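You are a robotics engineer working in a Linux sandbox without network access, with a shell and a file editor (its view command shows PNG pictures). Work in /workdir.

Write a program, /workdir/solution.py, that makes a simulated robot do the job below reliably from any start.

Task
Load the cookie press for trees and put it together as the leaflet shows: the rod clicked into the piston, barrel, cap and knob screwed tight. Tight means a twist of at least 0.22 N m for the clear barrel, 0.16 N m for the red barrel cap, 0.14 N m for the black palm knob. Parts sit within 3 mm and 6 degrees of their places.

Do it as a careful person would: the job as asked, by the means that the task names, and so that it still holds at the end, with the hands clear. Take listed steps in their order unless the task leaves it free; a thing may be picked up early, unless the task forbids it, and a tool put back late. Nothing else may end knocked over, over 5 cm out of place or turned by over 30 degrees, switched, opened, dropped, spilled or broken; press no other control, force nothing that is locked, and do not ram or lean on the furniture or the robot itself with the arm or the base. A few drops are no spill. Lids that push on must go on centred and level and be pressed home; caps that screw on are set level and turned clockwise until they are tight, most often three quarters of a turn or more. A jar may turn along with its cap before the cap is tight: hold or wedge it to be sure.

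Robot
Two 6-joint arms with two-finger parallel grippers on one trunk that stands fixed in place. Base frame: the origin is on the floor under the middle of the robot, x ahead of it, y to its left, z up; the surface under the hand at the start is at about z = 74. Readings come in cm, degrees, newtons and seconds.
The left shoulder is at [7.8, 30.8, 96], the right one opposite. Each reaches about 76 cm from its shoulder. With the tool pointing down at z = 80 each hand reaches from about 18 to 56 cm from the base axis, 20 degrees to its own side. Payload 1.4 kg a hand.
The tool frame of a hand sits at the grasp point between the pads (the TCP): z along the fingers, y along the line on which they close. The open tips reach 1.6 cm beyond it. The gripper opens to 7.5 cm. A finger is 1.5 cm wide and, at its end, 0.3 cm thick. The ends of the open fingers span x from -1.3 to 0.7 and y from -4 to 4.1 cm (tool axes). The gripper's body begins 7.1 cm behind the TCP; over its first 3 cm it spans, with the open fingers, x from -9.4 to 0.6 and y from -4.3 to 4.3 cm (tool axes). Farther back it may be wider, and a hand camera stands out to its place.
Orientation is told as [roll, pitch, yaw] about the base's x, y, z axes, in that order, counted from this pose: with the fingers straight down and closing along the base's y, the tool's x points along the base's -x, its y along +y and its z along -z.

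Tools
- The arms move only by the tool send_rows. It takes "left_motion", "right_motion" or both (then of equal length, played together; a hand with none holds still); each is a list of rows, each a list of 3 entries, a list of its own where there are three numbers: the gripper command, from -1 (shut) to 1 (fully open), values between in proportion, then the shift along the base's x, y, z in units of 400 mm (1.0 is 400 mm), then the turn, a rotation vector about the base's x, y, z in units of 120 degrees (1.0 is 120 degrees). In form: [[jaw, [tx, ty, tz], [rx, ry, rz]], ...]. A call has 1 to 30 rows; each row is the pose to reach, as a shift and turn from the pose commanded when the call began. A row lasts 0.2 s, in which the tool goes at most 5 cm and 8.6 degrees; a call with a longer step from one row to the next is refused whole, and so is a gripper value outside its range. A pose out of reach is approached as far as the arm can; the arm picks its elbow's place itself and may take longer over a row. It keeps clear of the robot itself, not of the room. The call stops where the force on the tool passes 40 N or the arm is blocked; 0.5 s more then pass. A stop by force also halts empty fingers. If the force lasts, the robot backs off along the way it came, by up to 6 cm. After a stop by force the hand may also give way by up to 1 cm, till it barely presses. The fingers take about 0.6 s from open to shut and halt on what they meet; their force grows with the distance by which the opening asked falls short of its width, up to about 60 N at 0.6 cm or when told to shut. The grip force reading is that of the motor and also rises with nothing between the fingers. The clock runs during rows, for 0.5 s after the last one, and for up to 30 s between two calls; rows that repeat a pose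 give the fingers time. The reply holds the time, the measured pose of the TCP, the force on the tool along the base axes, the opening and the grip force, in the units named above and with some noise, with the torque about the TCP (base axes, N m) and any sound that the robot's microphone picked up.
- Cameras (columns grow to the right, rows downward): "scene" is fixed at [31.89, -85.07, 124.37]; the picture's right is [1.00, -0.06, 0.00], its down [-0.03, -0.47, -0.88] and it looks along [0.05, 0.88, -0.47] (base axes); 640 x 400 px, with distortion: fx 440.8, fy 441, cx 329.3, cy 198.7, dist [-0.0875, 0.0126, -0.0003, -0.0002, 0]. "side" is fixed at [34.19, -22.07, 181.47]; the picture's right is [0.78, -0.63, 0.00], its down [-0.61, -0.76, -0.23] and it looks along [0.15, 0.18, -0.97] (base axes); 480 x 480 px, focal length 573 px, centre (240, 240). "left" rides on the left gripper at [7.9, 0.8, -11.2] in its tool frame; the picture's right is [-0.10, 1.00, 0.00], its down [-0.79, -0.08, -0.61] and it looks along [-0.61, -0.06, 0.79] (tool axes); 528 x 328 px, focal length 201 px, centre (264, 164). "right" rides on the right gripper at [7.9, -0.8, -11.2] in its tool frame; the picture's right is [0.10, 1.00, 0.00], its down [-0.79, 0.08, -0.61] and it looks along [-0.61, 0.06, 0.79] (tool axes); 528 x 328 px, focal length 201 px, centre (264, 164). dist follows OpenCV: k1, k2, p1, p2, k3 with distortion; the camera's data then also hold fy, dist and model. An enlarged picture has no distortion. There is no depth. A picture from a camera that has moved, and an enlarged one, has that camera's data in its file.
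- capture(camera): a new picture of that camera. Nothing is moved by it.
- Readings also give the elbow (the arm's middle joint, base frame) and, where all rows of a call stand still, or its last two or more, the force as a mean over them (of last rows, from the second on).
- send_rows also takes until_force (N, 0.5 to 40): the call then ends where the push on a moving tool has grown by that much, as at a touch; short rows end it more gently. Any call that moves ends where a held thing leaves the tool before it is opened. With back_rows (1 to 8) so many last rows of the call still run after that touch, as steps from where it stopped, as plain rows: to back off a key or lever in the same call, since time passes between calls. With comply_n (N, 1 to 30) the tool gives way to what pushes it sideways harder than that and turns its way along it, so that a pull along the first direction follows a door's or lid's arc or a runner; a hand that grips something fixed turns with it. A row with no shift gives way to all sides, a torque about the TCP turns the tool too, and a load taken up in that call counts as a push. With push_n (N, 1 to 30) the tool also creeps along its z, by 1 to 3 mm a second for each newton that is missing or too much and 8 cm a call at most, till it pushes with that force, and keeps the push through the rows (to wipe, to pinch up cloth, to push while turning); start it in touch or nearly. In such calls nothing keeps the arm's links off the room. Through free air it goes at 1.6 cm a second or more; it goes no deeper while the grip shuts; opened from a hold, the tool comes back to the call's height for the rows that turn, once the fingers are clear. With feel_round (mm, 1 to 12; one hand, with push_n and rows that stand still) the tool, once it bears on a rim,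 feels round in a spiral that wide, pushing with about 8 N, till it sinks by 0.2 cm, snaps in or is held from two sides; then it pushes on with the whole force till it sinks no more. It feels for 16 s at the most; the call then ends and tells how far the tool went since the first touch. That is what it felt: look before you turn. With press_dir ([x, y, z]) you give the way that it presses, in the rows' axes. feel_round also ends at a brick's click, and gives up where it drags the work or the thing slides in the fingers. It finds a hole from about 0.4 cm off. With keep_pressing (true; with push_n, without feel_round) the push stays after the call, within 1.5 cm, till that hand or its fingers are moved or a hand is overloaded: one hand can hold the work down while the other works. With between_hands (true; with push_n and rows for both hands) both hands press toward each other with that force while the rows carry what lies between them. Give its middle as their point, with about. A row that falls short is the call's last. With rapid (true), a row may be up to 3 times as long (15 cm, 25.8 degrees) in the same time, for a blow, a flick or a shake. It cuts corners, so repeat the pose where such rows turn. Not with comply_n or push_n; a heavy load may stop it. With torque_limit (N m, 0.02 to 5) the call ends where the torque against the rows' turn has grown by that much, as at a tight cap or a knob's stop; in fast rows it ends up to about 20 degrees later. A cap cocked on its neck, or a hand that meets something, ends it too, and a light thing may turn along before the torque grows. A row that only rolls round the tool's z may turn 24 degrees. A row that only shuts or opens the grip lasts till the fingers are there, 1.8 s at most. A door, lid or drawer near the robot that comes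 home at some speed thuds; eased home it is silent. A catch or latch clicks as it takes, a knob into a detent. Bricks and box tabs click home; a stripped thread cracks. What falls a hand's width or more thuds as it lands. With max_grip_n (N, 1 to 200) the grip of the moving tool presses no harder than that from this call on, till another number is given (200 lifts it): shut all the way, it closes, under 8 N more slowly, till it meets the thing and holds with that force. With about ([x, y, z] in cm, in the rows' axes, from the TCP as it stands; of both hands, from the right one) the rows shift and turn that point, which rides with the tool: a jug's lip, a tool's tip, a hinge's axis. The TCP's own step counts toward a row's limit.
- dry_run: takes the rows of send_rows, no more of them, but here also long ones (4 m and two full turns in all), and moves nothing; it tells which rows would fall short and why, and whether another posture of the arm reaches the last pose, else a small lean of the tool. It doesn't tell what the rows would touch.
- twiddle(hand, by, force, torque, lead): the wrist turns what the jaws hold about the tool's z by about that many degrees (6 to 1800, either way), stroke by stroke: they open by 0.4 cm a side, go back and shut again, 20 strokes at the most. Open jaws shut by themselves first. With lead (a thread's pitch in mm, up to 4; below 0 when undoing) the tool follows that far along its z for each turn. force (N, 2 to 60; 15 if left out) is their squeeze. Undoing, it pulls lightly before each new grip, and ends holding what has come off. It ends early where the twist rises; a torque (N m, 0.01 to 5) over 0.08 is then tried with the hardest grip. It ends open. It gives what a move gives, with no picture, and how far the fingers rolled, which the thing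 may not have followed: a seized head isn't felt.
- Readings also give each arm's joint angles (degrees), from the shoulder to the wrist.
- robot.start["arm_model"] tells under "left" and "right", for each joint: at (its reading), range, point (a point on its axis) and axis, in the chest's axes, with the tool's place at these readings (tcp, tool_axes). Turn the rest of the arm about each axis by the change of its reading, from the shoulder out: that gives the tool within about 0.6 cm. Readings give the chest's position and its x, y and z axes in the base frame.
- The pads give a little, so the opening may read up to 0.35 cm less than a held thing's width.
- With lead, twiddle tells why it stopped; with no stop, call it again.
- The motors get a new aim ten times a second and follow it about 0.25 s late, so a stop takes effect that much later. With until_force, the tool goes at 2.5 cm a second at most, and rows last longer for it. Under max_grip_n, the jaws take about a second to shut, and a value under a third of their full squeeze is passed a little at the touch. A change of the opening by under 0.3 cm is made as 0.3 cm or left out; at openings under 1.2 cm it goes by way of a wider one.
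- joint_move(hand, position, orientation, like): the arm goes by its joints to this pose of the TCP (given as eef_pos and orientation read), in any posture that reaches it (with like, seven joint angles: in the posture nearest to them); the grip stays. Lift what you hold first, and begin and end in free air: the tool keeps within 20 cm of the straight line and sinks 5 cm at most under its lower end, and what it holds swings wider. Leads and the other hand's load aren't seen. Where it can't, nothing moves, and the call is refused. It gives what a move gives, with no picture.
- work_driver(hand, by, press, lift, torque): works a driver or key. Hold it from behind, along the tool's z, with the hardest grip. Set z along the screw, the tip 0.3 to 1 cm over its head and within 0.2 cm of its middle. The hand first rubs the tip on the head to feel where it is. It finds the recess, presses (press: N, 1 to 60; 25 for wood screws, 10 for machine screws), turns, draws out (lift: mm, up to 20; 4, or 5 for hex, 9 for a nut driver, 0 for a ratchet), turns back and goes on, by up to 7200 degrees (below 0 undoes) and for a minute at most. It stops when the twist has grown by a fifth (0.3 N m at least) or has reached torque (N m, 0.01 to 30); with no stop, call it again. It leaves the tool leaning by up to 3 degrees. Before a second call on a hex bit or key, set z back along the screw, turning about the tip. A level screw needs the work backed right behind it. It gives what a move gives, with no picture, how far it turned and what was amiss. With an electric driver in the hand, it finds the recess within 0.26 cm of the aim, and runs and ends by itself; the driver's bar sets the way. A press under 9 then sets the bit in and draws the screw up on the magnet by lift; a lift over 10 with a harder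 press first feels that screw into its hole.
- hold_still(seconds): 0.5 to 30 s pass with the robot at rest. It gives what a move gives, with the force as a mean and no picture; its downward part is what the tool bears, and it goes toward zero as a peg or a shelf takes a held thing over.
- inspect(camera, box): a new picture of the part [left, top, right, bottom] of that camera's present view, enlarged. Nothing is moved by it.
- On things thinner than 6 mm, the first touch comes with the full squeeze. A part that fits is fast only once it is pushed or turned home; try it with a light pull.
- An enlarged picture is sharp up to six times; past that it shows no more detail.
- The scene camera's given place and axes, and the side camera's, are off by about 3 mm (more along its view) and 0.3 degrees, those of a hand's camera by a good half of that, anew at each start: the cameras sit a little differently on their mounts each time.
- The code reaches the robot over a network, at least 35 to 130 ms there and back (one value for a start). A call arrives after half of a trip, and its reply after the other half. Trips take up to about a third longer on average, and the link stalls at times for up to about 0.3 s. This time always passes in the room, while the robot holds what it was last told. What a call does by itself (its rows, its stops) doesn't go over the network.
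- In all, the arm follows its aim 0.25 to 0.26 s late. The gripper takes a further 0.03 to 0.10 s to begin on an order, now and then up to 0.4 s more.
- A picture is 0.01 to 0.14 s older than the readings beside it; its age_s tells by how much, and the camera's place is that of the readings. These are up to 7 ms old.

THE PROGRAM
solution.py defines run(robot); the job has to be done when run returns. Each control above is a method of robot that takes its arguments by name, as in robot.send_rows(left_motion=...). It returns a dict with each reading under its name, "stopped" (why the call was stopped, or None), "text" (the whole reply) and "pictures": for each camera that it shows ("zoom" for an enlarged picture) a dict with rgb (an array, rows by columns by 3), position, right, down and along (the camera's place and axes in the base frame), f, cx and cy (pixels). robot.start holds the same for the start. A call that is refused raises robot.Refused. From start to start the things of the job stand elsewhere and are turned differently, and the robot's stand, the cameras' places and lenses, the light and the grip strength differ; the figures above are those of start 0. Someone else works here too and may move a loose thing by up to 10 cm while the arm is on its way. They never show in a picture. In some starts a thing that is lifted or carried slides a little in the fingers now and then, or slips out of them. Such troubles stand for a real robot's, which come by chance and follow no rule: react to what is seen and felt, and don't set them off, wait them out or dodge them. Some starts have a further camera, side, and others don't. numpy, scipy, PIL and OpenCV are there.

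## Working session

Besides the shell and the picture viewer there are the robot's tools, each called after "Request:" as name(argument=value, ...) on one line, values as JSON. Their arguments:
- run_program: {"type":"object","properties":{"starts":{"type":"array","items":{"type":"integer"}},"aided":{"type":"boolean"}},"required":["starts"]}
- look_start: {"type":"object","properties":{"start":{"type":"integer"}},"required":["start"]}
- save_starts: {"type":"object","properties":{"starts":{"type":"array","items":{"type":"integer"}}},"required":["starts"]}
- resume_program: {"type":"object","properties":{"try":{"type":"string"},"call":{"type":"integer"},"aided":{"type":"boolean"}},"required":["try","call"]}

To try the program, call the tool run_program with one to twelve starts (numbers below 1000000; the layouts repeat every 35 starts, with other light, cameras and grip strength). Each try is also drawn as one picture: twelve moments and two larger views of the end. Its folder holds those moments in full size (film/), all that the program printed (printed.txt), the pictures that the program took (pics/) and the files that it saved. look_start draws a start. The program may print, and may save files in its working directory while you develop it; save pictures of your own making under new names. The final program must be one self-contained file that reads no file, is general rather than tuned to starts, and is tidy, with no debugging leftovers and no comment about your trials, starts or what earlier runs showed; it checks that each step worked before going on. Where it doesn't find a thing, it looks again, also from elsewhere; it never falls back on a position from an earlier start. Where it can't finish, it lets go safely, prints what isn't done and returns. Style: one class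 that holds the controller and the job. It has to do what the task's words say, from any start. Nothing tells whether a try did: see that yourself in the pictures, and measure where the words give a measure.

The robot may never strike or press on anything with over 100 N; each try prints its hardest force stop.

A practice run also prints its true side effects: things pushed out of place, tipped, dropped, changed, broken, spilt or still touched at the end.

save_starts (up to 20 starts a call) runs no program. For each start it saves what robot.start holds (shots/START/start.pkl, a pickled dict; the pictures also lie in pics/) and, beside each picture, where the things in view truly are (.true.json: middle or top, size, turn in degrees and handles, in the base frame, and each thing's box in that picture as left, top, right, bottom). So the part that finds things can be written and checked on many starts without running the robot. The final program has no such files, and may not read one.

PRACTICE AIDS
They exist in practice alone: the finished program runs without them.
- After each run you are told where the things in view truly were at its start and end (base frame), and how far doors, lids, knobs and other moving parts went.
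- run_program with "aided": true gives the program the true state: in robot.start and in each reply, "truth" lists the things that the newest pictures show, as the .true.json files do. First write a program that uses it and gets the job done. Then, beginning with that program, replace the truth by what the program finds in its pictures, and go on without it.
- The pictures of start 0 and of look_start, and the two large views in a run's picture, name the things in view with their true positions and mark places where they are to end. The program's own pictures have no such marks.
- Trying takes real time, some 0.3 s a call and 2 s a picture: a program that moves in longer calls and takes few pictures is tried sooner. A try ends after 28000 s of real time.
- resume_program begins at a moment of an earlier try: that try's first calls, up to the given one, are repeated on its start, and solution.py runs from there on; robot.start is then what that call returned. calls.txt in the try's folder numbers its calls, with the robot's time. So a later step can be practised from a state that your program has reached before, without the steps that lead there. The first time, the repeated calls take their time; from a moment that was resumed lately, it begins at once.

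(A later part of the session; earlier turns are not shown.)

```bash
cd /workdir && cat src/p1_head.py
```

```text
"""Loads the cookie press for trees and puts it together as its leaflet shows.

Lengths are in cm and angles in radians unless a name says otherwise. A pose is a pair (p, R).
Every part is a body of revolution, with p in the middle of its foot and R[:, 2] along its axis.
One Kalman filter holds the poses of the parts and the errors of arms and cameras. It is fed by
fitting the parts' outlines to pictures, and all motion is planned in its corrected frame.
"""
import re
from types import SimpleNamespace as Record

import cv2
import numpy as np
from scipy import ndimage
from scipy.spatial import ConvexHull, cKDTree
from scipy.spatial.transform import Rotation

DEG = np.pi / 180
UP = np.array([0.0, 0.0, 1.0])
TOOL_DOWN = np.diag([-1.0, 1.0, -1.0])
HANDS = ("left", "right")
CAMERAS = HANDS + ("scene",)
TABLE_Z = 74.0
FULL_OPENING = 7.5
TIP = 1.6  # how far the fingertips reach beyond the TCP


class Trouble(Exception):
    """A step did not work out."""


# ---------------------------------------------------------------- geometry

def unit(v):
    v = np.asarray(v, float)
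    return v / np.maximum(np.linalg.norm(v, axis=-1, keepdims=True), 1e-12)


def dot(a, b):
    return (a * b).sum(-1)


def wrap(angle):
    return (angle + np.pi) % (2 * np.pi) - np.pi


def turn(vector):
    return Rotation.from_rotvec(vector).as_matrix()


def turn_vector(R):
    return Rotation.from_matrix(R).as_rotvec()


def skew(v):
    return np.array([[0, -v[2], v[1]], [v[2], 0, -v[0]], [-v[1], v[0], 0]])


def swing(a, b):
    """The smallest rotation that takes direction a to direction b."""
    axis = np.cross(a, b)
    return turn(unit(axis) * np.arctan2(np.linalg.norm(axis), a @ b))


def angle_between(a, b):
    return np.arctan2(np.linalg.norm(np.cross(a, b)), a @ b)


def heading(angle):
    return np.stack([np.cos(angle), np.sin(angle), np.zeros_like(angle)], -1)


def along(axis):
    """Some frame whose z lies along the axis."""
    z = unit(axis)
    x = unit(np.cross([0, 1, 0] if abs(z[1]) < 0.9 else [1, 0, 0], z))
    return np.stack([x, np.cross(z, x), z], 1)


def compose(a, b):
    return a[0] + a[1] @ b[0], a[1] @ b[1]


def invert(a):
    return -a[1].T @ a[0], a[1].T


def blend(a, b, share):
    return a[0] + share * (b[0] - a[0]), turn(share * turn_vector(b[1] @ a[1].T)) @ a[1]


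def shifted(pose, shift):
    return pose[0] + shift, pose[1]


def turned(pose, centre, R):
    return centre + R @ (pose[0] - centre), R @ pose[1]


def lever(arm):
    """Maps the small motion (shift, turn) of a frame to that of a point at the end of the arm."""
    M = np.eye(6)
    M[:3, 3:] = -skew(arm)
    return M


def both(R):
    return np.kron(np.eye(2), R)


# ---------------------------------------------------------------- the gripper

def slab(*sections):
    """Face planes of the convex block through the sections (z, x from, x to, y from, y to)."""
    corners = [(x, y, z) for z, x0, x1, y0, y1 in sections for x in (x0, x1) for y in (y0, y1)]
    return np.unique(ConvexHull(corners).equations.round(6), axis=0)


FINGER = slab((1.75, -0.8, 0.9, -0.12, 0.45), (-5, -9.4, 1, -0.12, 2.3), (-7.1, -9.4, 1, -0.12, 2.3))
PALM = slab((-6.8, -9.6, 0.8, -5.5, 5.5), (-10, -9.6, 0.8, -5.5, 5.5))
WRIST = slab((-10, -7.6, -1.2, -3.2, 3.2), (-28, -9, 0, -4.5, 4.5))


def pierced(block, points, eye):
    """Which lines from the points to the eye pass through the convex block."""
    start = points @ block[:, :3].T + block[:, 3]
    slope = (eye @ block[:, :3].T + block[:, 3]) - start
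    meet = -start / np.where(abs(slope) < 1e-9, 1e-9, slope)
    enter = np.where(slope < 0, meet, 0).max(1)
    leave = np.where(slope >= 0, meet, 1).min(1)
    return np.maximum(enter, 0) < np.minimum(leave, 1)


# ---------------------------------------------------------------- the things on the table

def solid(profile, rims, sides, tint):
    """A body of revolution. The profile lists (radius, height) round its cross section; rims
    are the corners that show as circles, sides the segments that show as outlines."""
    profile = np.array(profile, float)
    radius, height = profile.max(0)
    cells = np.zeros((int(height / 0.02) + 3, int(radius / 0.02) + 3), np.uint8)
    cv2.fillPoly(cells, [np.round(profile / 0.02 + [0, 1]).astype(np.int32)], 1)
    if tint == "clear":
        cells[55:-55] = 0  # only the threads at its ends hide what is behind them
    return Record(flat=False, profile=profile, rims=rims, sides=sides, tint=tint, radius=radius,
                  height=height, half=np.array([radius, height / 2]),
                  girth=2 * np.pi * profile[rims, 0].sum() + 2 * height,
                  cells=cv2.erode(cells, np.ones((5, 5), np.uint8)) > 0)


def board(length, width, height, tint):
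    x, y = length / 2, width / 2
    return Record(flat=True, tint=tint, height=height, half=np.array([x, y, height / 2]),
                  girth=2 * (length + width), block=slab((0, -x, x, -y, y), (height, -x, x, -y, y)),
                  corners=np.array([(x, y, height), (-x, y, height), (-x, -y, height), (x, -y, height)]))


DISC = [(0, 0), (2.45, 0), (2.535, 0.11), (2.53, 0.3), (0, 0.3)]
SHAPES = {
    "leaflet": board(42.1, 30.25, 0.3, "white"),
    "coaster": solid([(0, 0), (4.1, 0), (4.183, 0.2), (4.2, 0.52), (4.1, 0.7), (0, 0.7)],
                     [2, 3], [], "white"),
    "cap": solid([(2.6, 0), (2.97, 0), (3, 1.2), (2.9, 1.6), (0.646, 2.1), (0.646, 1.3),
                  (2.6, 1.3)], [1, 2, 3, 4], [1], "red"),
    "disc": solid(DISC, [2, 3], [], "green"),
    "star": solid(DISC, [2, 3], [], "yellow"),
    "heart": solid(DISC, [2, 3], [], "pink"),
    "rack": board(25, 6, 0.6, "wood"),
    "dough": solid([(0, 0), (1.85, 0), (2.1, 0.25), (2.1, 7.35), (1.85, 7.6), (0, 7.6)],
                   [1, 2, 3, 4], [2], "tan"),
    "holder": solid([(0, 0), (2.4, 0), (2.4, 3), (0.7, 3), (0.7, 0.6), (0, 0.6)],
                    [1, 2], [1], "wood"),
    "piston": solid([(0, 0), (2.15, 0), (2.23, 0.14), (2.23, 0.74), (2.15, 0.8), (1, 0.8),
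                     (1, 2.2), (0.75, 2.2), (0.622, 2.08), (0.622, 0.8), (0, 0.8)],
                    [2, 3, 6, 8], [2, 5], "white"),
    "collar": solid([(0.635, 0), (1.105, 0), (1.105, 2.4), (0.75, 2.4), (0.635, 2.3)],
                    [1, 2, 4], [1], "orange"),
    "knob": solid([(0, 0), (1.174, 0), (1.993, 1.32), (2.062, 1.98), (1.797, 2.617), (0, 2.9)],
                  [1, 2, 4], [1, 2, 3], "black"),
    "ring": solid([(2.126, 0), (2.9, 0), (2.9, 1.2), (2.97, 1.2), (2.97, 2.6), (2.7, 2.6),
                   (2.6, 2.45), (2.6, 1.2), (2.126, 1.2)], [4, 5, 8], [], "steel"),
    "barrel": solid([(2.35, 0), (2.57, 0), (2.57, 10), (2.35, 10)], [1, 2], [1], "clear"),
    "rod": solid([(0, 0), (0.6, 0), (0.6, 9.85), (0.395, 9.85), (0.395, 10.9), (0.3, 11), (0, 11)],
                 [1, 2, 4], [1, 3], "steel"),
}


def middle(shape, pose):
    return pose[0] + pose[1][:, 2] * shape.height / 2


def upended(shape, pose):
    """The same body in the same place, with its foot and its top changed over."""
    return pose[0] + pose[1][:, 2] * shape.height, pose[1] * [1, -1, -1]


def within(shape, points):
    """Which points, given in the frame of a body of revolution, lie inside it."""
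    row = np.clip((points[..., 2] / 0.02 + 1.5).astype(int), 0, shape.cells.shape[0] - 1)
    column = (np.hypot(points[..., 0], points[..., 1]) / 0.02 + 0.5).astype(int)
    return shape.cells[row, np.minimum(column, shape.cells.shape[1] - 1)]


def blocked(shape, points, eye):
    """Which points the thing hides from the eye, all in the thing's frame."""
    if shape.flat:
        return pierced(shape.block, points + 0.3 * unit(eye - points), eye)
    rays, reach = unit(eye - points), np.linalg.norm(shape.half)
    centre = shape.height / 2 * UP - points
    nearest = dot(centre, rays)
    near = np.flatnonzero((dot(centre, centre) - nearest ** 2 < reach ** 2) & (nearest > -reach))
    depth = nearest[near, None] + np.arange(-reach, reach, 0.1)
    inside = within(shape, points[near, None] + depth[..., None] * rays[near, None])
    hidden = np.zeros(len(points), bool)
    hidden[near] = (inside & (depth > 0.1)).any(1)
    return hidden


def stretch(start, end, step):
    """Points along a straight edge and their tangents."""
    count = max(1, int(np.linalg.norm(end - start) / step))
    shares = (np.arange(count)[:, None] + 0.5) / count
    return start + shares * (end - start), np.tile(unit(end - start), (count, 1))


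def outline(shape, eye, step):
    """Points on the edges that the thing shows to the eye and their tangents, in its frame."""
    if shape.flat:
        edges = [stretch(a, b, step) for a, b in zip(shape.corners, np.roll(shape.corners, 1, 0))]
        return [np.vstack(part) for part in zip(*edges)]
    edges = []
    for radius, height in shape.profile[shape.rims]:
        a = np.linspace(0, 2 * np.pi, max(12, int(2 * np.pi * radius / step)), endpoint=False)
        edges.append((radius * heading(a) + height * UP, heading(a + np.pi / 2)))
    for k in shape.sides:
        (r0, z0), (r1, z1) = shape.profile[k:k + 2]
        cosine = (r0 + (r1 - r0) * (eye[2] - z0) / (z1 - z0)) / max(np.hypot(*eye[:2]), 1e-6)
        for sign in (1, -1) if abs(cosine) < 1 else ():
            out = heading(np.arctan2(eye[1], eye[0]) + sign * np.arccos(cosine))
            edges.append(stretch(r0 * out + z0 * UP, r1 * out + z1 * UP, step))
    points, tangents = (np.vstack(part) for part in zip(*edges))
    seen = ~blocked(shape, points, eye) | (shape.tint == "clear")
    return points[seen], tangents[seen]


# ---------------------------------------------------------------- the arms' kinematics

def arm_geometry(model, chest):
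    """Link lengths and joint limits, for joint angles as solve_joints counts them."""
    used = [0, 1, 3, 4, 5, 6]
    point, axis = np.array(model["point"])[used] + chest, np.array(model["axis"])[used]
    tcp, axes = np.array(model["tcp"]) + chest, turn(turn_vector(np.array(model["tool_axes"]).T))
    wrist = point[5] + axis[5] * ((point[4] - point[5]) @ axis[5])
    arm = Record(foot=np.r_[point[0, :2], point[1, 2]], tcp=axes.T @ (tcp - wrist),
                 shoulder=np.linalg.norm((point[1] - point[0])[:2]),
                 upper=np.linalg.norm(point[2] - point[1]),
                 fore=np.linalg.norm(point[3] - point[2]),
                 drop=np.linalg.norm(wrist - point[3]))
    angles = solve_joints(arm, tcp, axes)[0]
    sign = np.sign(dot(linkage(arm, angles).axes, axis))
    ends = (np.array(model["range"])[used] - np.array(model["at"])[used, None]) * DEG
    arm.limits = np.sort(angles[:, None] + sign[:, None] * ends, axis=1)
    return arm


def solve_joints(arm, p, R):
    """Joint angles for one or many tool poses, and the reach that is left over."""
    z = R[..., 2]
    wrist = p - R @ arm.tcp - arm.foot
    azimuth = np.arctan2(wrist[..., 1], wrist[..., 0])
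    out, hinge = heading(azimuth), heading(azimuth + np.pi / 2)
    side_axis = unit(np.cross(z, hinge))
    drop = np.cross(hinge, side_axis)
    span = wrist - arm.drop * drop - arm.shoulder * out
    length = np.linalg.norm(span, axis=-1)
    cosine = (length ** 2 - arm.upper ** 2 - arm.fore ** 2) / (2 * arm.upper * arm.fore)
    elbow = np.arccos(np.clip(cosine, -1, 1))
    shoulder = (np.arctan2(dot(span, out), span[..., 2])
                - np.arctan2(arm.fore * np.sin(elbow), arm.upper + arm.fore * np.cos(elbow)))
    pitch = wrap(np.arctan2(dot(drop, out), drop[..., 2]) - shoulder - elbow)
    side = np.arctan2(dot(z, np.cross(side_axis, drop)), dot(z, drop))
    roll = np.arctan2(dot(R[..., 1], side_axis), dot(R[..., 1], np.cross(side_axis, z)))
    return np.stack([azimuth, shoulder, elbow, pitch, side, roll], -1), arm.upper + arm.fore - length


def linkage(arm, angles):
    """The tool pose, and each joint's axis and a point on it, for one or many sets of angles."""
    a = [angles[..., k, None] for k in range(6)]
    out, hinge = heading(angles[..., 0]), heading(angles[..., 0] + np.pi / 2)

    def link(angle):
        return np.sin(angle) * out + np.cos(angle) * UP

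    foot = arm.foot + 0 * out
    shoulder = foot + arm.shoulder * out
    elbow = shoulder + arm.upper * link(a[1])
    knuckle = elbow + arm.fore * link(a[1] + a[2])
    drop = link(a[1] + a[2] + a[3])
    wrist = knuckle + arm.drop * drop
    side_axis = np.cross(drop, hinge)
    z = np.cos(a[4]) * drop + np.sin(a[4]) * np.cross(side_axis, drop)
    y = np.cos(a[5]) * np.cross(side_axis, z) + np.sin(a[5]) * side_axis
    R = np.stack([np.cross(y, z), y, z], -1)
    return Record(p=wrist + R @ arm.tcp, R=R,
                  axes=np.stack([UP + 0 * out, hinge, hinge, hinge, side_axis, z], -2),
                  points=np.stack([foot, shoulder, elbow, knuckle, wrist, wrist], -2))


def weight_torques(chain):
    """Roughly what the arm's own weight puts on each joint, in N m."""
    _, shoulder, elbow, knuckle, wrist, _ = np.moveaxis(chain.points, -2, 0)
    loads = [(1, 12, (shoulder + elbow) / 2), (2, 10, (elbow + knuckle) / 2),
             (3, 5, wrist), (5, 8, wrist + 4.6 * chain.R[..., 2])]
    return sum(dot(np.cross(at[..., None, :] - chain.points, -UP), chain.axes)
               * (np.arange(6) <= last) * newtons / 100 for last, newtons, at in loads)


# An arm's errors: offset, sag per N m and play of each joint, then shift and turn of its foot.
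PLAY = np.array([0.1, 0.1, 0.15, 0.25, 0.25, 0.3]) * DEG
ARM_SPREAD = np.r_[np.array([0.8, 0.8, 0.8, 3, 3, 3]) * DEG,
                   np.array([0, 0.05, 0.08, 0.4, 0.6, 0.1]) * DEG,
                   PLAY, [0.5] * 3, [0.25 * DEG] * 3]
ARM_TYPICAL = np.r_[np.zeros(6), np.array([0, 0.07, 0.1, 0.8, 1.3, 0]) * DEG, np.zeros(12)]


def joint_errors(arm, angles):
    torques = weight_torques(linkage(arm, angles))
    return arm.error[:6] + arm.error[6:12] * torques + arm.error[12:18], torques


def true_tool(arm, angles):
    """Where the tool truly is at these joint readings, and how the arm's errors move it."""
    errors, torques = joint_errors(arm, angles)
    chain = linkage(arm, angles + errors)
    pose = shifted(turned((chain.p, chain.R), arm.foot, turn(arm.error[21:])), arm.error[18:21])
    joints = np.vstack([np.cross(chain.axes, chain.p - chain.points).T, chain.axes.T])
    return pose, np.hstack([joints, joints * torques, joints, lever(chain.p - arm.foot)])


def joint_readings(arm, p, R):
    """What the joints read when the tool truly is at one or many poses, and the spare reach."""
    back = turn(-arm.error[21:])
    true, spare = solve_joints(arm, (p - arm.error[18:21] - arm.foot) @ back.T + arm.foot, back @ R)
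    return true - joint_errors(arm, true - joint_errors(arm, true)[0])[0], spare


GIVE = np.array([0.72, 0.79, 0.82, 6.5, 7, 5.7]) * DEG  # how far each joint yields per N m


def pressing(arm, angles, force, torque=np.zeros(3)):
    """The joint readings to ask for so that the tool, held up at these, exerts a force and a torque."""
    chain = linkage(arm, angles)
    return angles + GIVE * (np.cross(chain.axes, chain.p[..., None, :] - chain.points) @ force / 100
                            + chain.axes @ torque)


def within_reach(arm, p, R):
    """Joint readings for many tool poses, with the tool leant outwards where the wrist needs that."""
    for _ in range(15):
        angles = joint_readings(arm, p, R)[0]
        excess = np.clip(angles[:, 3:4] - arm.limits[3, 1] + 2 * DEG, 0, 10 * DEG)
        if not excess.any():
            break
        R = turn(-0.3 * excess * heading(angles[:, 0] + np.pi / 2)) @ R
    return angles
```

```bash
cd /workdir && cat src/p3_space.py src/p4_core.py
```

```text
# ---------------------------------------------------------------- room to move

def hand_spheres(opening):
    """Spheres (x, y, z, radius) that fill the gripper, in the tool's frame."""
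    spheres = [(x, y, -8.3, 1.3) for x in (-8.2, -5.6, -3.2, -0.6) for y in (-4, -2, 0, 2, 4)]
    spheres += [(x, y, -6.3, 0.9) for x in (-8.5, -0.2) for y in (-2.4, -1.2, 0, 1.2, 2.4)]
    spheres += [(-4.4, 0, z, 3.3) for z in (-11.5, -14, -16.6, -19)]
    spheres += [(x, 0, -12, 1) for x in (0, 2, 4, 6)] + [(8.9, y, -12.3, 1.8) for y in (-0.8, 0.8)]
    for z in (1.45, 0.8, 0, -1, -2, -3, -4, -5, -6.5):
        back = np.interp(z, [-5, -4, -2, 0, TIP], [-9.5, -6.8, -3.8, -2, -0.5])
        r = np.interp(z, [-5, TIP], [1.1, 0.15])
        for x in np.linspace(back + r, 0.7 - r, int(2 - back / 1.4)):
            spheres += [(x, side * (opening / 2 + r), z, r) for side in (1, -1)]
    return np.array(spheres)


def grounding(p, R, opening):
    """How far tool poses are raised to keep the fingertips just off the table."""
    corners = np.array([(x, side * opening / 2, TIP) for x in (-0.5, 0.7) for side in (1, -1)])
    return np.clip(TABLE_Z + 0.15 - p[..., 2] - (R[..., 2, :] @ corners.T).min(-1), 0, 0.9)


def body_spheres(shape, pose):
    """Small spheres all round a body."""
    rim = (shape.radius - 0.3) * heading(np.arange(10) * np.pi / 5)
    heights = np.linspace(0.15, shape.height - 0.15, int(2 + shape.height / 2))
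    points = (rim + heights[:, None, None] * UP).reshape(-1, 3)
    return np.c_[points @ pose[1].T + pose[0], np.full(len(points), 0.3)]


def arm_spheres(arm, angles, carried):
    """Centres and radii of the spheres on the tool and along the links, for many joint readings."""
    chain = linkage(arm, angles + joint_errors(arm, angles)[0])
    _, shoulder, elbow, knuckle, wrist, _ = np.moveaxis(chain.points, -2, 0)
    links = [a + share * (b - a) for a, b, count in ((elbow, knuckle, 6), (elbow, shoulder, 2))
             for share in np.linspace(0.4 if count == 2 else 0, 0.6 if count == 2 else 1, count)]
    links += [wrist + 6.5 * chain.axes[:, 4]]
    centres = np.concatenate([chain.p[:, None] + carried[:, :3] @ chain.R.transpose(0, 2, 1),
                              np.stack(links, 1)], 1)
    centres = (centres - arm.foot) @ turn(arm.error[21:]).T + arm.foot + arm.error[18:21]
    return centres, np.r_[carried[:, 3], [4.3] * len(links)]


def gaps_to(spheres, centres, radii):
    """The least gap between the spheres of an arm that stands and each of many sets of spheres."""
    apart, nearest = cKDTree(spheres[0][0]).query(centres, distance_upper_bound=14)
    return (apart - np.r_[spheres[1], 0][nearest] - radii).min(1)


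def box(centre, axes, half):
    return Record(centre=np.array(centre, float), axes=axes, half=np.array(half, float))


def bulk(shape, pose):
    return box(middle(shape, pose), pose[1], shape.half)


def distance(solid, points):
    """Signed distance from a box, or from a cylinder if it has only two half sizes."""
    local = abs((points - solid.centre) @ solid.axes)
    if len(solid.half) == 2:
        local = np.stack([np.hypot(local[..., 0], local[..., 1]), local[..., 2]], -1)
    over = local - solid.half
    return np.sqrt((np.maximum(over, 0) ** 2).sum(-1)) + np.minimum(over.max(-1), 0)


TORSO = box([0, 0, 45], np.eye(3), [13.5, 40, 47.5])
TORSO_BLOCK = slab((0, -13.5, 13.5, -40, 40), (92.5, -13.5, 13.5, -40, 40))


def other_hand(hand):
    return HANDS[1 - HANDS.index(hand)]


def station(hand, x, y, z, yaw, tilt):
    """A tool pose, given for the left hand with its angles in degrees, and mirrored for the right."""
    side = 1 if hand == "left" else -1
    return np.array([x, side * y, z], float), turn(side * yaw * DEG * UP) @ turn([0, -tilt * DEG, 0]) @ TOOL_DOWN


HOME = (26, 38, 106, 10, 20)
LOOKOUTS = [(27, 26, 100, -10, 0), (36, 24, 106, -15, 30), (36, 10, 104, -20, 16), (42, 36, 100, 10, 12)]


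def gripped(height, depth, tilt):
    """A part's pose in the tool's frame. Its axis at this height lies so deep beyond the TCP, and
    the tool leans from straight down that axis by the tilt, in degrees, camera side down."""
    R = TOOL_DOWN @ turn([0, tilt * DEG, 0])
    return depth * UP - height * R[:, 2], R


def holds(height, depth, *tilts):
    return [gripped(height, depth, tilt) for tilt in tilts]


def spun(pose, grip, angles):
    """Tool poses for a grip, given in a part's frame, turned by these angles about its axis."""
    spins = pose[1] @ turn(np.outer(angles, UP))
    return pose[0] + spins @ grip[0], spins @ grip[1]


SPINS = np.arange(-180, 180, 7.5) * DEG


def best(plans):
    return max((plan for plan in plans if plan.merit > -np.inf), key=lambda plan: plan.merit, default=None)


def widest_arc(free, doors):
    """The widest unbroken run of free spins that has a door, which is a spin with a merit."""
    labels = ndimage.label(free)[0]
    runs = [labels == label for label in set(labels[free & (doors > -np.inf)])]
    return best(Record(merit=np.ptp(SPINS[run]), arc=SPINS[run][[0, -1]], door=SPINS[run][doors[run].argmax()])
                for run in runs if np.ptp(SPINS[run]) > 40 * DEG)


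# ---------------------------------------------------------------- what goes where

def fitting(guide, entry, seat, width, squeeze, good, spare=(), rim=None, two_way=False):
    """A part goes in along the axis of its guide, meets it with its foot at the entry height and
    comes to rest at the seat. It is so wide where it is held. With the good holds it can be
    fitted, with the spare ones only moved; the fingers have to stay above the rim."""
    return Record(guide=guide, entry=entry, seat=seat, width=width, squeeze=squeeze, good=good,
                  spare=good + list(spare), rim=rim, two_way=two_way)


FITS = {
    "ring": fitting(None, 0, 0, 5.9, 30, holds(1.8, 0.6, 0, 15, 30, -15), holds(2.2, 0.6, 42)),
    "disc": fitting("ring", 2.6, 1.2, 5.0, 20, holds(0.15, 1.4, 0) + holds(0.15, 1.1, 15, 30),
                    holds(0.15, 1.0, 42), rim=2.6, two_way=True),
    "barrel": fitting("ring", 2.6, 2.1, 5.05, 35, holds(7.5, 0.3, 60, 45, 70),
                      holds(7.5, 0.3, -45, -60) + holds(5, 0.3, 90) + holds(2.5, 0.3, 120, 135, -120),
                      two_way=True),
    "dough": fitting("barrel", 10, 0, 4.1, 3, holds(6.2, 1.6, 0, 15) + holds(6.6, 1, 30, 45, -45),
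                     holds(3.8, 0.5, 60, 90, -60, -90), rim=10, two_way=True),
    "piston": fitting("barrel", 10, 7.6, 1.9, 25, holds(1, 1.6, 0) + holds(1.3, 1.3, 15, 30),
                      holds(1.6, 1.1, 42), rim=9.4),
    "rod": fitting("piston", 2.2, 0.8, 1.1, 60,
                   holds(8, 0.5, 0, 15, 30, -20) + holds(8, 1.2, 45, 60, -60)),
    "cap": fitting("rod", 11, 1.0, 5.9, 40, holds(0.55, 1.5, -13), holds(0.9, 1.1, 0, 15, 30, 42)),
    "collar": fitting("rod", 11, 2.5, 2.1, 20,
                      holds(1.2, 1.4, 0, -15) + holds(1.4, 1.2, 15, 30) + holds(1.2, 1.1, 55, -55),
                      holds(1.5, 1, 42), rim=5.4, two_way=True),
    "knob": fitting("rod", 11, 10.5, 4.05, 40, holds(1.9, 0.8, 15, 0, 30), holds(1.9, 0.7, 42)),
}


def thread(base, seat, pitch, turns, hold, twist, pushes, steadying=()):
    """A part screws down to the seat on its base, and is tight when the wrist feels this twist,
    in N m, under the last of the pushes. Either that push keeps the stack from turning on the
    table, or the other hand steadies the base with one of the holds given."""
    return Record(base=base, seat=seat, pitch=pitch, turns=turns, grip=invert(hold), twist=twist,
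                  pushes=pushes, steadying=steadying)


THREADS = {
    "barrel": thread("ring", 1.5, 0.2, 3, gripped(9, 0, 0), 0.24, (18, 26, 31)),
    "cap": thread("barrel", 8.8, 0.2, 3, gripped(0.55, 1.5, -13), 0.19, (17, 24)),
    "knob": thread("rod", 9.82, 0.13, 5.8, gripped(1.9, 0.8, 15), 0.19, (4,), holds(7, 0.9, -72, -65, -80)),
}

# ---------------------------------------------------------------- the controller and the job

class CookiePress:
    """Finds the parts, keeps track of them and puts the press together with both arms."""

    def __init__(self, robot):
        self.robot = robot
        self.cov = np.zeros((0, 0))
        self.table = np.zeros(GRID.shape[:2], bool)
        self.fallen, self.last_seen = set(), {}
        self.barrel_top = np.zeros(3)  # the way its upper end points, once that has been felt
        self.turns_left = {}
        self.arms, self.frames = {}, {}
        for hand in HANDS:
            arm = arm_geometry(robot.start["arm_model"][hand], robot.start["chest position"])
            arm.error, arm.slot = ARM_TYPICAL.copy(), self.new_slot(ARM_SPREAD)
            arm.angles, arm.jaw, arm.held = None, 1.0, None
            self.arms[hand] = arm
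        self.note(robot.start)
        for arm in self.arms.values():
            arm.aim = arm.angles
        for camera, picture in robot.start["pictures"].items():
            view = as_view(picture)
            if camera in HANDS:
                mount = compose(invert(self.arms[camera].read), view.pose)
                self.add(camera + " camera", camera, mount, [0.18] * 3 + [0.2 * DEG] * 3)
            else:
                self.add(camera + " camera", None, view.pose, [0.4] * 3 + [0.3 * DEG] * 3)
            frame = self.frames[camera + " camera"]
            frame.mount, frame.view = frame.pose, view

    # ---- the filter

    def new_slot(self, spread):
        size = len(self.cov)
        self.cov = np.pad(self.cov, (0, len(spread)))
        self.cov[size:, size:] = np.diag(np.square(spread))
        return slice(size, len(self.cov))

    def add(self, name, parent, pose, spread):
        """Starts to track a frame afresh; its pose and spread are given in its parent's frame."""
        slot = self.frames[name].slot if name in self.frames else self.new_slot(spread)
        self.cov[slot], self.cov[:, slot] = 0, 0
        self.frames[name] = Record(parent=parent, pose=pose, slot=slot, shape=SHAPES.get(name))
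        self.loosen(name, spread)

    def forget(self, name):
        """Stops tracking a thing."""
        self.attach(name, None)
        self.frames[name].shape = None

    def lose(self, name):
        """A thing is no longer where it was thought to be, but it is likely to be near."""
        self.last_seen[name] = self.pose(name)[0]
        self.forget(name)

    def loosen(self, name, spread):
        slot = self.frames[name].slot
        self.cov[slot, slot] += np.diag(np.square(spread))

    def locate(self, name):
        """A frame's pose in the room, and how small changes of the filter's state move it."""
        jacobian = np.zeros((6, len(self.cov)))
        if name is None:
            return (np.zeros(3), np.eye(3)), jacobian
        if name in HANDS:
            arm = self.arms[name]
            pose, jacobian[:, arm.slot] = true_tool(arm, arm.angles)
            return pose, jacobian
        frame = self.frames[name]
        base, jacobian = self.locate(frame.parent)
        pose = compose(base, frame.pose)
        jacobian = lever(pose[0] - base[0]) @ jacobian
        jacobian[:, frame.slot] += both(base[1])
        return pose, jacobian

    def pose(self, name):
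        return self.locate(name)[0]

    def root(self, name):
        """The part at the bottom of a part's stack, or the hand that holds that stack."""
        parent = self.frames[name].parent if name in self.frames else None
        return self.root(parent) if parent else name

    def relation(self, name, other):
        """How the filter's state moves a frame against another one, in the room's axes."""
        (pose, jacobian), (base, base_jacobian) = self.locate(name), self.locate(other)
        return jacobian - lever(pose[0] - base[0]) @ base_jacobian

    def attach(self, name, parent):
        """From now on the frame moves with this parent."""
        frame, base = self.frames[name], self.pose(parent)
        change = np.eye(len(self.cov))
        change[frame.slot] = both(base[1].T) @ self.relation(name, parent)
        frame.pose, frame.parent = compose(invert(base), self.pose(name)), parent
        self.cov = change @ self.cov @ change.T

    def correct(self, rows, values, noise):
        """Takes in the measurement that rows times the state's error comes to these values."""
        gain = np.linalg.solve(rows @ self.cov @ rows.T + noise, rows @ self.cov).T
        self.cov = self.cov - gain @ rows @ self.cov
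        self.cov = (self.cov + self.cov.T) / 2
        change = gain @ values
        for arm in self.arms.values():
            arm.error += change[arm.slot]
        for frame in self.frames.values():
            frame.pose = nudged(frame.pose, change[frame.slot])

    def note(self, reply):
        """Keeps a reply's readings; the play in an arm that has moved is partly new."""
        self.reading = reply
        for hand, arm in self.arms.items():
            R = Rotation.from_euler("xyz", reply[hand + "_orientation"], degrees=True).as_matrix()
            arm.read = np.array(reply[hand + "_eef_pos"], float), R @ TOOL_DOWN
            arm.opening = reply[hand + "_gripper_width"]
            arm.force = np.array(reply[hand + "_contact_force"], float)
            arm.torque = np.array(reply[hand + "_wrist_torque"], float)
            angles, before = solve_joints(arm, *arm.read)[0], arm.angles
            moved = 0 if before is None else abs(angles - before).max()
            if moved > 0.15 * DEG:
                play = arm.slot.start + np.arange(12, 18)
                kept = 0.92 * np.exp(-moved / (20 * DEG))
                arm.error[12:18] *= kept
                self.cov[play] *= kept
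                self.cov[:, play] *= kept
                self.cov[play, play] += (1 - kept ** 2) * PLAY ** 2
            arm.angles = angles

    # ---- looking

    def parts(self):
        """The things whose places are known."""
        return [name for name, frame in self.frames.items() if frame.shape
                and (self.root(name) in HANDS or self.frames[self.root(name)].shape)]

    def stack(self, name):
        """A part and all that is joined to it."""
        return [other for other in self.parts() if self.root(other) == self.root(name)]

    def hidden(self, eye, points, name):
        """Which points other parts or the robot hide from the eye."""
        covered = pierced(TORSO_BLOCK, points, eye)
        for other in self.parts():
            if other != name:
                p, R = self.pose(other)
                covered |= blocked(SHAPES[other], (points - p) @ R, (eye - p) @ R)
        for hand, arm in self.arms.items():
            p, R = self.pose(hand)
            local, local_eye = (points - p) @ R, (eye - p) @ R
            covered |= pierced(PALM, local, local_eye) | pierced(WRIST, local, local_eye)
            for mirror in ([1, 1, 1], [1, -1, 1]):
                inner = [0, arm.opening / 2, 0]
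                covered |= pierced(FINGER, local * mirror - inner, local_eye * mirror - inner)
            joints = linkage(arm, arm.angles).points
            covered |= grazed(np.linspace(joints[:4], joints[1:5], 7).reshape(-1, 3), 4.5, points, eye)
        return covered

    def snap(self, camera, window=None):
        """A new picture, whole or of a window, placed where its camera truly is."""
        if window is None:
            picture = self.robot.capture(camera=camera)["pictures"][camera]
        else:
            picture = self.robot.inspect(camera=camera, box=window)["pictures"]["zoom"]
        view = as_view(picture)
        view.camera = camera + " camera"
        if camera in HANDS:
            read = compose(view.pose, invert(self.frames[view.camera].mount))
            self.arms[camera].angles = solve_joints(self.arms[camera], *read)[0]
        view.pose = self.pose(view.camera)
        return view

    def close_up(self, camera, name):
        """An enlarged picture of a part, or None if the camera can't see enough of it."""
        view, pose = self.frames[camera + " camera"].view, self.pose(name)
        view.pose = self.pose(camera + " camera")
        edges = visible_outline(view, SHAPES[name], pose,
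                                lambda points: self.hidden(view.pose[0], points, name), 120)
        if edges.share < 0.35:
            return None
        relation, model = self.relation(name, camera + " camera"), edge_model(view, edges, pose)
        motion = model.motion[..., :6] @ relation
        margin = 2 + 2.5 * np.sqrt(dot(motion @ self.cov, motion).mean(0))
        offsets = model.pixels - view.centre
        pixels = view.centre + offsets * (1 + view.bulge * dot(offsets, offsets)[:, None] / view.f ** 2)
        low, high = pixels.min(0) - margin, pixels.max(0) + margin
        extra = np.maximum(view.size / 6 - (high - low), 0) / 2
        window = np.r_[np.maximum(low - extra, 0), np.minimum(high + extra, view.size)]
        return self.snap(camera, [int(round(edge)) for edge in window])

    def fit(self, view, name):
        """How well a thing fits a picture near its expected place; None if it is out of sight."""
        view.pose, relation = self.pose(view.camera), self.relation(name, view.camera)
        return fit_outline(view, SHAPES[name], self.pose(name), relation @ self.cov @ relation.T,
                           lambda points: self.hidden(view.pose[0], points, name))

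    def measure(self, view, name):
        """Corrects the filter by a thing in a picture. False if the picture does not show it
        where it should, None if it is out of sight."""
        fit = self.fit(view, name)
        if fit is None:
            return None
        if fit.support < 0.45 + fit.surprise / 100 or name == "disc" and fit.match < 0.2:
            return False
        rows, values, noise = as_measurement(fit, self.pose(name)[0] - view.pose[0])
        self.correct(rows @ self.relation(name, view.camera), values, noise)
        return True

    def look(self, camera, name):
        view = self.close_up(camera, name)
        return view and self.measure(view, name)

    # ---- moving

    def play(self, hand, poses, start, **options):
        """Sends tool poses, as the arm reads them, as rows counted from the start pose.
        False if the arm is stopped or falls short."""
        arm = self.arms[hand]
        while poses:
            rows = []
            for p, R in poses[:30]:
                shift, spin = (p - start[0]) / 40, turn_vector(R @ start[1].T) / (120 * DEG)
                if np.linalg.norm(spin) > 1.4:
                    break
                rows.append([float(arm.jaw), shift.tolist(), spin.tolist()])
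            self.note(self.robot.send_rows(**{hand + "_motion": rows}, **options))
            done = self.mind_aim(hand, [start] + poses[:len(rows)])
            self.mind_load(hand)
            if not done:
                return False
            start, poses = poses[len(rows) - 1], poses[len(rows):]
        return True

    def mind_aim(self, hand, poses):
        """Keeps account of where the arm is told to be. False if it has not got through the poses."""
        arm, start, end = self.arms[hand], poses[0], poses[-1]
        short = re.search(r"out of reach.*?row (\d+).*?short by ([\d.]+) cm", self.reading["text"])
        if short:
            before, end = poses[int(short[1]) - 1:int(short[1]) + 1]
            end = blend(end, before, min(float(short[2]) / np.linalg.norm(end[0] - before[0] + 1e-6), 1))
        told = linkage(arm, arm.aim)
        arm.aim = solve_joints(arm, told.p + end[0] - start[0], end[1] @ start[1].T @ told.R)[0]
        if self.reading["stopped"]:
            arm.aim = arm.angles
        give = pressing(arm, arm.angles, -UP) - arm.angles
        if (arm.aim - arm.angles) @ (give / GIVE) / (give @ (give / GIVE)) > arm.force[2] + 12:
            arm.aim = arm.angles + arm.force[2] * give  # an overload has made the robot give up its push
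        return not (short or self.reading["stopped"])

    def mind_load(self, hand):
        """Notices when a part has left the fingers."""
        arm = self.arms[hand]
        if arm.held and self.reading["stopped"]:
            self.note(self.robot.hold_still(seconds=1))
        if arm.held and arm.opening < 0.75 * arm.width:
            name, arm.held = arm.held, None
            self.lose(name)
            self.fallen.add(name)
            raise Trouble(f"the {name} slipped out of the {hand} hand")

    def follow(self, hand, path, pace, **options):
        """Goes through closely spaced joint readings by about pace cm a row. False if stopped."""
        arm = self.arms[hand]
        chain = linkage(arm, path)
        start = chain.p[0], chain.R[0]
        turns = np.linalg.norm(turn_vector(chain.R[1:] @ chain.R[:-1].transpose(0, 2, 1)), axis=1)
        steps = np.maximum(np.linalg.norm(np.diff(chain.p, axis=0), axis=1) / pace, turns / (7.5 * DEG))
        progress = np.r_[0, np.cumsum(steps + 1e-9)]
        rows = np.arange(int(progress[-1] + 2.5))
        speed = np.minimum(np.minimum(rows + 1, rows[::-1] + 1) / 2.2, 1)
        marks = np.cumsum(speed) / speed.sum() * progress[-1]
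        chain = linkage(arm, np.stack([np.interp(marks, progress, a) for a in path.T], 1))
        return self.play(hand, list(zip(chain.p, chain.R)), start, **options)

    def line(self, hand, start, goal, count=12):
        """Joint readings along the straight way between two true poses."""
        p, R = zip(*(blend(start, goal, share) for share in np.linspace(0, 1, count)))
        return within_reach(self.arms[hand], np.array(p), np.array(R))

    def glide(self, hand, goal, pace=2.0, **options):
        return self.follow(hand, self.line(hand, self.pose(hand), goal), pace, **options)

    def shift(self, hand, by, pace=2.0, **options):
        return self.glide(hand, shifted(self.pose(hand), by), pace, **options)

    def settle(self, hand, goal, tolerance, vertical=0.4):
        """Works against the joints' friction till the tool is at the goal, or above it if it bears
        on something. Its height counts less."""
        for _ in range(10):
            miss = goal[0] - self.pose(hand)[0]
            if self.arms[hand].force[2] > 5:
                goal = shifted(goal, (0.1 - miss[2]) * UP)
                self.relax(hand)
            elif np.linalg.norm(miss * [1, 1, vertical]) < tolerance:
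                break
            self.glide(hand, goal)

    def relax(self, hand):
        """Takes back whatever the arm has been told beyond the place where it is."""
        arm = self.arms[hand]
        if arm.force[2] > 12:
            self.play(hand, [arm.read], arm.read)
        for limit in (0.8, 1.5, 1.5):
            if abs(arm.aim - arm.angles).max() > limit * DEG:
                self.follow(hand, np.linspace(arm.aim, arm.angles, 6), 2.5)

    def push(self, hand, force):
        """Presses straight down with about this force until the hand is relaxed."""
        arm = self.arms[hand]
        return self.follow(hand, np.linspace(arm.aim, pressing(arm, arm.angles, -force * UP), 6), 1.5)

    def set_jaw(self, hand, opening, force=None):
        """Opens or shuts the fingers where the hand stands."""
        arm = self.arms[hand]
        arm.jaw = 2 * min(opening, FULL_OPENING) / FULL_OPENING - 1
        self.play(hand, [arm.read] * 2, arm.read, **({"max_grip_n": force} if force else {}))
```

```bash
cd /workdir && cat src/p5a_route.py src/p5b_find.py
```

```text
    # ---- keeping clear

    def carried(self, hand, opening=None):
        """The spheres of a gripper and of what it holds, in the tool's frame."""
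        back = invert(self.pose(hand))
        load = [body_spheres(SHAPES[name], compose(back, self.pose(name))) for name in self.stack(hand)]
        return np.vstack([hand_spheres(self.arms[hand].opening if opening is None else opening)] + load)

    def clearance(self, hand, path, carried, ignore=()):
        """The least gap that the arm leaves to its surroundings at each of these joint readings."""
        centres, radii = arm_spheres(self.arms[hand], path, carried)
        gaps = np.minimum(2 * (centres[..., 2] - radii - TABLE_Z), 6)
        solids = [bulk(SHAPES[name], self.pose(name)) for name in self.parts()
                  if name not in ignore and self.root(name) != hand]
        for solid in solids + [TORSO]:
            reach = np.linalg.norm(solid.half) + 5 + radii
            near = np.square(centres - solid.centre).sum(-1) < reach ** 2
            gaps[near] = np.minimum(gaps[near], distance(solid, centres[near]) - radii[near.nonzero()[1]])
        other = other_hand(hand)
        if other in ignore:
            return gaps.min(1)
        spheres = arm_spheres(self.arms[other], self.arms[other].angles[None],
                              hand_spheres(self.arms[other].opening))
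        return np.minimum(gaps.min(1), gaps_to(spheres, centres, radii))

    def leeway(self, hand, angles, spare):
        """How far joint readings stay from the ends of their ranges and of the reach, in degrees."""
        low, high = self.arms[hand].limits.T
        return np.minimum(np.minimum(angles - low, high - angles).min(-1) / DEG, 6 * (spare - 0.4))

    def route(self, hand, goal):
        """The joint readings on a short way to the goal that keeps well clear of everything."""
        arm, start = self.arms[hand], self.pose(hand)
        low, high = arm.limits.T + [[3 * DEG], [-3 * DEG]]
        low[2] = 15 * DEG
        carried, end = self.carried(hand), self.line(hand, goal, goal, 1)[0]
        best = None
        for lift, inward in ((None, 0), (0, 0), (4, 0), (8, 0), (13, 0), (19, 0), (6, 8), (13, 8),
                             (20, 8), (13, 16), (24, 16)):
            stops = [arm.angles, end]
            if lift is not None:
                height = max(start[0][2], goal[0][2]) + lift
                tops = [shifted(pose, (height - pose[0][2]) * UP
                                + inward * unit((arm.foot - pose[0]) * [1, 1, 0]))
                        for pose in (start, goal)]
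                over = np.vstack([self.line(hand, start, tops[0], 4)[1:],
                                  self.line(hand, tops[1], goal, 4)[:-1]])
                stops[1:1] = np.clip(over, low, high)
            path = np.vstack([np.linspace(a, b, int(abs(b - a).max() / (2.5 * DEG)) + 1, endpoint=False)
                              for a, b in zip(stops, stops[1:])] + [end])
            gaps = self.clearance(hand, path, carried)
            gone = np.r_[0, np.cumsum(np.linalg.norm(np.diff(linkage(arm, path).p, axis=0), axis=1))]
            wanted = np.minimum(np.minimum(gaps[0] + gone / 4, gaps[-1] + (gone[-1] - gone) / 4), 3)
            lack = np.maximum(wanted - gaps, 0).max()
            cost = gone[-1] + 40 * lack + 1000 * (gaps.min() < min(0.5, gaps[0] - 0.1, gaps[-1] - 0.1))
            if best is None or cost < best[0]:
                best = cost, path
            if lack < 0.05:
                break
        if best[0] > 1000:
            raise Trouble(f"the {hand} arm finds no free way")
        return best[1]

    def travel(self, hand, goal):
        pace = 3.5 if self.arms[hand].held else 4.7
        if not self.follow(hand, self.route(hand, goal), pace):
            raise Trouble(f"the {hand} arm was stopped on its way")

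    def park(self, hand):
        """Takes an idle hand out of the way, to its own side."""
        home = station(hand, *HOME)
        if np.linalg.norm(self.pose(hand)[0] - home[0]) > 4:
            self.travel(hand, home)

    def retreat(self, hand):
        """Backs a hand away from whatever is round its fingers."""
        p, R = self.pose(hand)
        if R[2, 2] > -0.6 and not self.arms[hand].held and self.gap_at(p) < 1 and p[2] > TABLE_Z + 5:
            return self.shift(hand, -7 * R[:, 2])
        spheres = self.carried(hand)
        lowest = p[2] + (spheres[:, :3] @ R[2] - spheres[:, 3]).min()
        near = [bulk(SHAPES[name], self.pose(name)) for name in self.parts()
                if self.root(name) != hand and not SHAPES[name].flat]
        tops = [solid.centre[2] + solid.half[0] * np.hypot(*solid.axes[:2, 2]) + solid.half[1] * abs(solid.axes[2, 2])
                for solid in near if np.linalg.norm((solid.centre - p)[:2]) < 6]
        rise = max(tops + [TABLE_Z + 2]) + 2 - lowest
        return rise < 0.5 or self.shift(hand, rise * UP)

    # ---- finding things

    def gap_at(self, points, ignore=()):
        """How far each point is from the nearest thing."""
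        return np.min([distance(bulk(SHAPES[name], self.pose(name)), points)
                       for name in self.parts() if name not in ignore] + [distance(TORSO, points)], 0)

    def suppose(self, view, name, centre, R, slack):
        """Tracks a thing or its stack afresh, as showing in the picture where this place of its
        middle would. The slack tells how far it may be from resting level there."""
        shape, root = SHAPES[name], self.root(name)
        pose = centre - R[:, 2] * shape.height / 2, R
        if root != name:
            p, R_root = compose(pose, compose(invert(self.pose(name)), self.pose(root)))
            pose = p, turn(turn_vector(R_root))
        self.add(root, None, pose, [6, 6, 0.03 + slack, 0.004 + slack / 4, 0.004 + slack / 4, 0.1])
        across = along(centre - view.pose[0])[:, :2].T
        rows = across @ (lever(R[:, 2] * shape.height / 2) @ self.relation(name, view.camera))[:3]
        self.correct(rows, np.zeros(2), np.eye(2) * (1 if shape.flat else 0.4) ** 2)

    def rating(self, view, name, guess):
        """How well a guess at a thing's place fits a picture."""
        self.suppose(view, name, *guess)
        fit = self.fit(view, name)
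        self.forget(self.root(name))
        return 0 if fit is None or fit.match < 0.35 else fit.support - fit.surprise / 200 - 0.08 * guess[2]

    def hints(self, name):
        """Where other things suggest that the middle of this one is, and how it is turned."""
        known, hints = self.parts(), []
        if name in FITS and name in self.last_seen and FITS[name].guide in self.stack("ring"):
            hints.append((self.on_axis(FITS[name].guide, FITS[name].seat + SHAPES[name].height / 2), np.eye(3)))
        if name == "rod" and "holder" in known:
            hints.append((self.on_axis("holder", 6.1), np.eye(3)))
        for end in ("star", "heart") if name == "rack" and "disc" in known else ():
            if end in known:
                centre = np.r_[self.pose("disc")[0][:2], TABLE_Z + 0.3]
                x, y, _ = self.pose(end)[0] - centre
                hints.append((centre, turn(np.arctan2(y, x) * UP)))
        return hints

    def seek(self, view, name):
        """Searches a picture for a thing whose place is unknown, and takes a closer look."""
        shape, eye = SHAPES[name], self.pose(view.camera)[0]
        last = None if name in self.fallen else self.last_seen.get(self.root(name))
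        hubs, reach = ([arm.foot for arm in self.arms.values()], 76) if last is None else ([last], 16)

        def usable(centres):
            away = np.min([np.hypot(*(centres - hub)[:, :2].T) for hub in hubs], 0)
            plausible = (away < reach) & (unit(eye - centres)[:, 2] > 0.15) | shape.flat
            return plausible & ~self.hidden(eye, centres, name) & (self.gap_at(centres) > shape.half.min() / 2)

        view.pose = self.pose(view.camera)
        if self.root(name) == name:
            guesses = sightings(view, shape, rests(name, name in self.fallen), usable) + self.hints(name)
        else:
            height = self.height(name, self.root(name)) + shape.height / 2
            guesses = sightings(view, shape, [(height, np.eye(3))], usable)
        ratings = [self.rating(view, name, (*guess, 0)) for guess in guesses]
        for k in np.argsort(ratings)[:-3:-1]:
            if ratings[k] < 0.3:
                break
            centre, R = guesses[k]
            self.suppose(view, name, centre, R, 0.5)
            close = self.close_up(view.camera.split()[0], name) or view
            variants = [(centre, R, 0), (centre, R, 1)][:2 - shape.flat]
            if name == "rod" and R[2, 2] < 0.5:
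                variants.append((centre, R * [1, -1, -1], 0))
            scores = [self.rating(close, name, variant) for variant in variants]
            if max(scores) > 0.55:
                self.suppose(view, name, *variants[np.argmax(scores)])
                if self.measure(close, name):
                    return
                self.forget(self.root(name))

    def scan(self, camera):
        """Measures the things in a camera's view, and seeks those whose places are unknown."""
        view = self.snap(camera)
        roots = [name for name in self.parts() if self.root(name) == name != "rack"]
        for root in roots:
            self.loosen(root, [0.03, 0.03, 0, 0, 0, 0])
        fits = {name: self.fit(view, name) for root in roots for name in self.stack(root)}
        clearest = sorted(filter(fits.get, fits), key=lambda name: -fits[name].support * fits[name].share)
        seen = {name: self.measure(view, name) for name in clearest}
        gone = {root: self.pose(root) for root in roots
                if missed([seen.get(name) for name in self.stack(root)])
                and missed([self.look(camera, name) for name in self.stack(root)])}
        for root in gone:
            self.lose(root)
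        for name in SHAPES:
            if name not in self.parts():
                self.seek(view, name)
        for root in gone.keys() - self.parts():
            self.add(root, None, gone[root], [0.2, 0.2, 0.05, 0.01, 0.01, 0.02])
        if camera in HANDS and list(seen.values()).count(True) > 1:
            view.pose = self.pose(view.camera)
            self.table |= framed(view, GRID) & tinted(sample(view.colours, project(view, GRID)), "table")

    def vantages(self, lookouts):
        """Moves the hands from one lookout to the next, and yields each camera as it is ready."""
        for hand in HANDS:
            self.park(hand)
        yield "scene"
        for hand in HANDS:
            for lookout in lookouts:
                goal = station(hand, *lookout)
                if self.clearance(hand, joint_readings(self.arms[hand], *goal)[0][None], self.carried(hand)) > 2:
                    self.travel(hand, goal)
                    yield hand
            self.park(hand)

    def find(self, name):
        """Looks for a thing until its place is known: from where the cameras are, then from elsewhere."""
        if name in self.parts():
            return
        for cameras in (CAMERAS, self.vantages(LOOKOUTS), self.vantages(LOOKOUTS[::-1])):
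            for camera in cameras:
                self.scan(camera)
                if name in self.parts():
                    return
            self.fallen.add(name)
        raise Trouble(f"the {name} is nowhere to be seen")

    def free_spots(self, name, count):
        """Some places on the table, the best first, with room to set a part down and take it again."""
        rest = self.stack(name)
        own = np.min([distance(bulk(SHAPES[part], self.pose(part)), GRID) for part in rest], 0) < 2
        inland = ndimage.distance_transform_edt(ndimage.binary_closing(self.table | own, np.ones((2, 2))))
        room = np.minimum(self.gap_at(GRID + UP, rest), self.gap_at(GRID + 7 * UP, rest) - 2)
        near, far = np.sort([np.linalg.norm((GRID - arm.foot)[..., :2], axis=2)
                             for arm in self.arms.values()], 0)
        stretch = (np.maximum(near - 37, 0) + np.maximum(far - 43, 0) + far / 10
                   + 2 * np.maximum(29 - GRID[..., 0], 0))
        merit = np.minimum(room, 9) + np.minimum(inland, 7) - 0.7 * stretch
        merit[(inland < SHAPES[name].radius + 1.5) | (room < SHAPES[name].radius + 1.5)] = -np.inf
        spots = []
        while len(spots) < count and merit.max() > -np.inf:
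            spots.append(GRID.reshape(-1, 3)[merit.argmax()])
            merit[np.linalg.norm(GRID - spots[-1], axis=2) < 5] = -np.inf
        return spots
```

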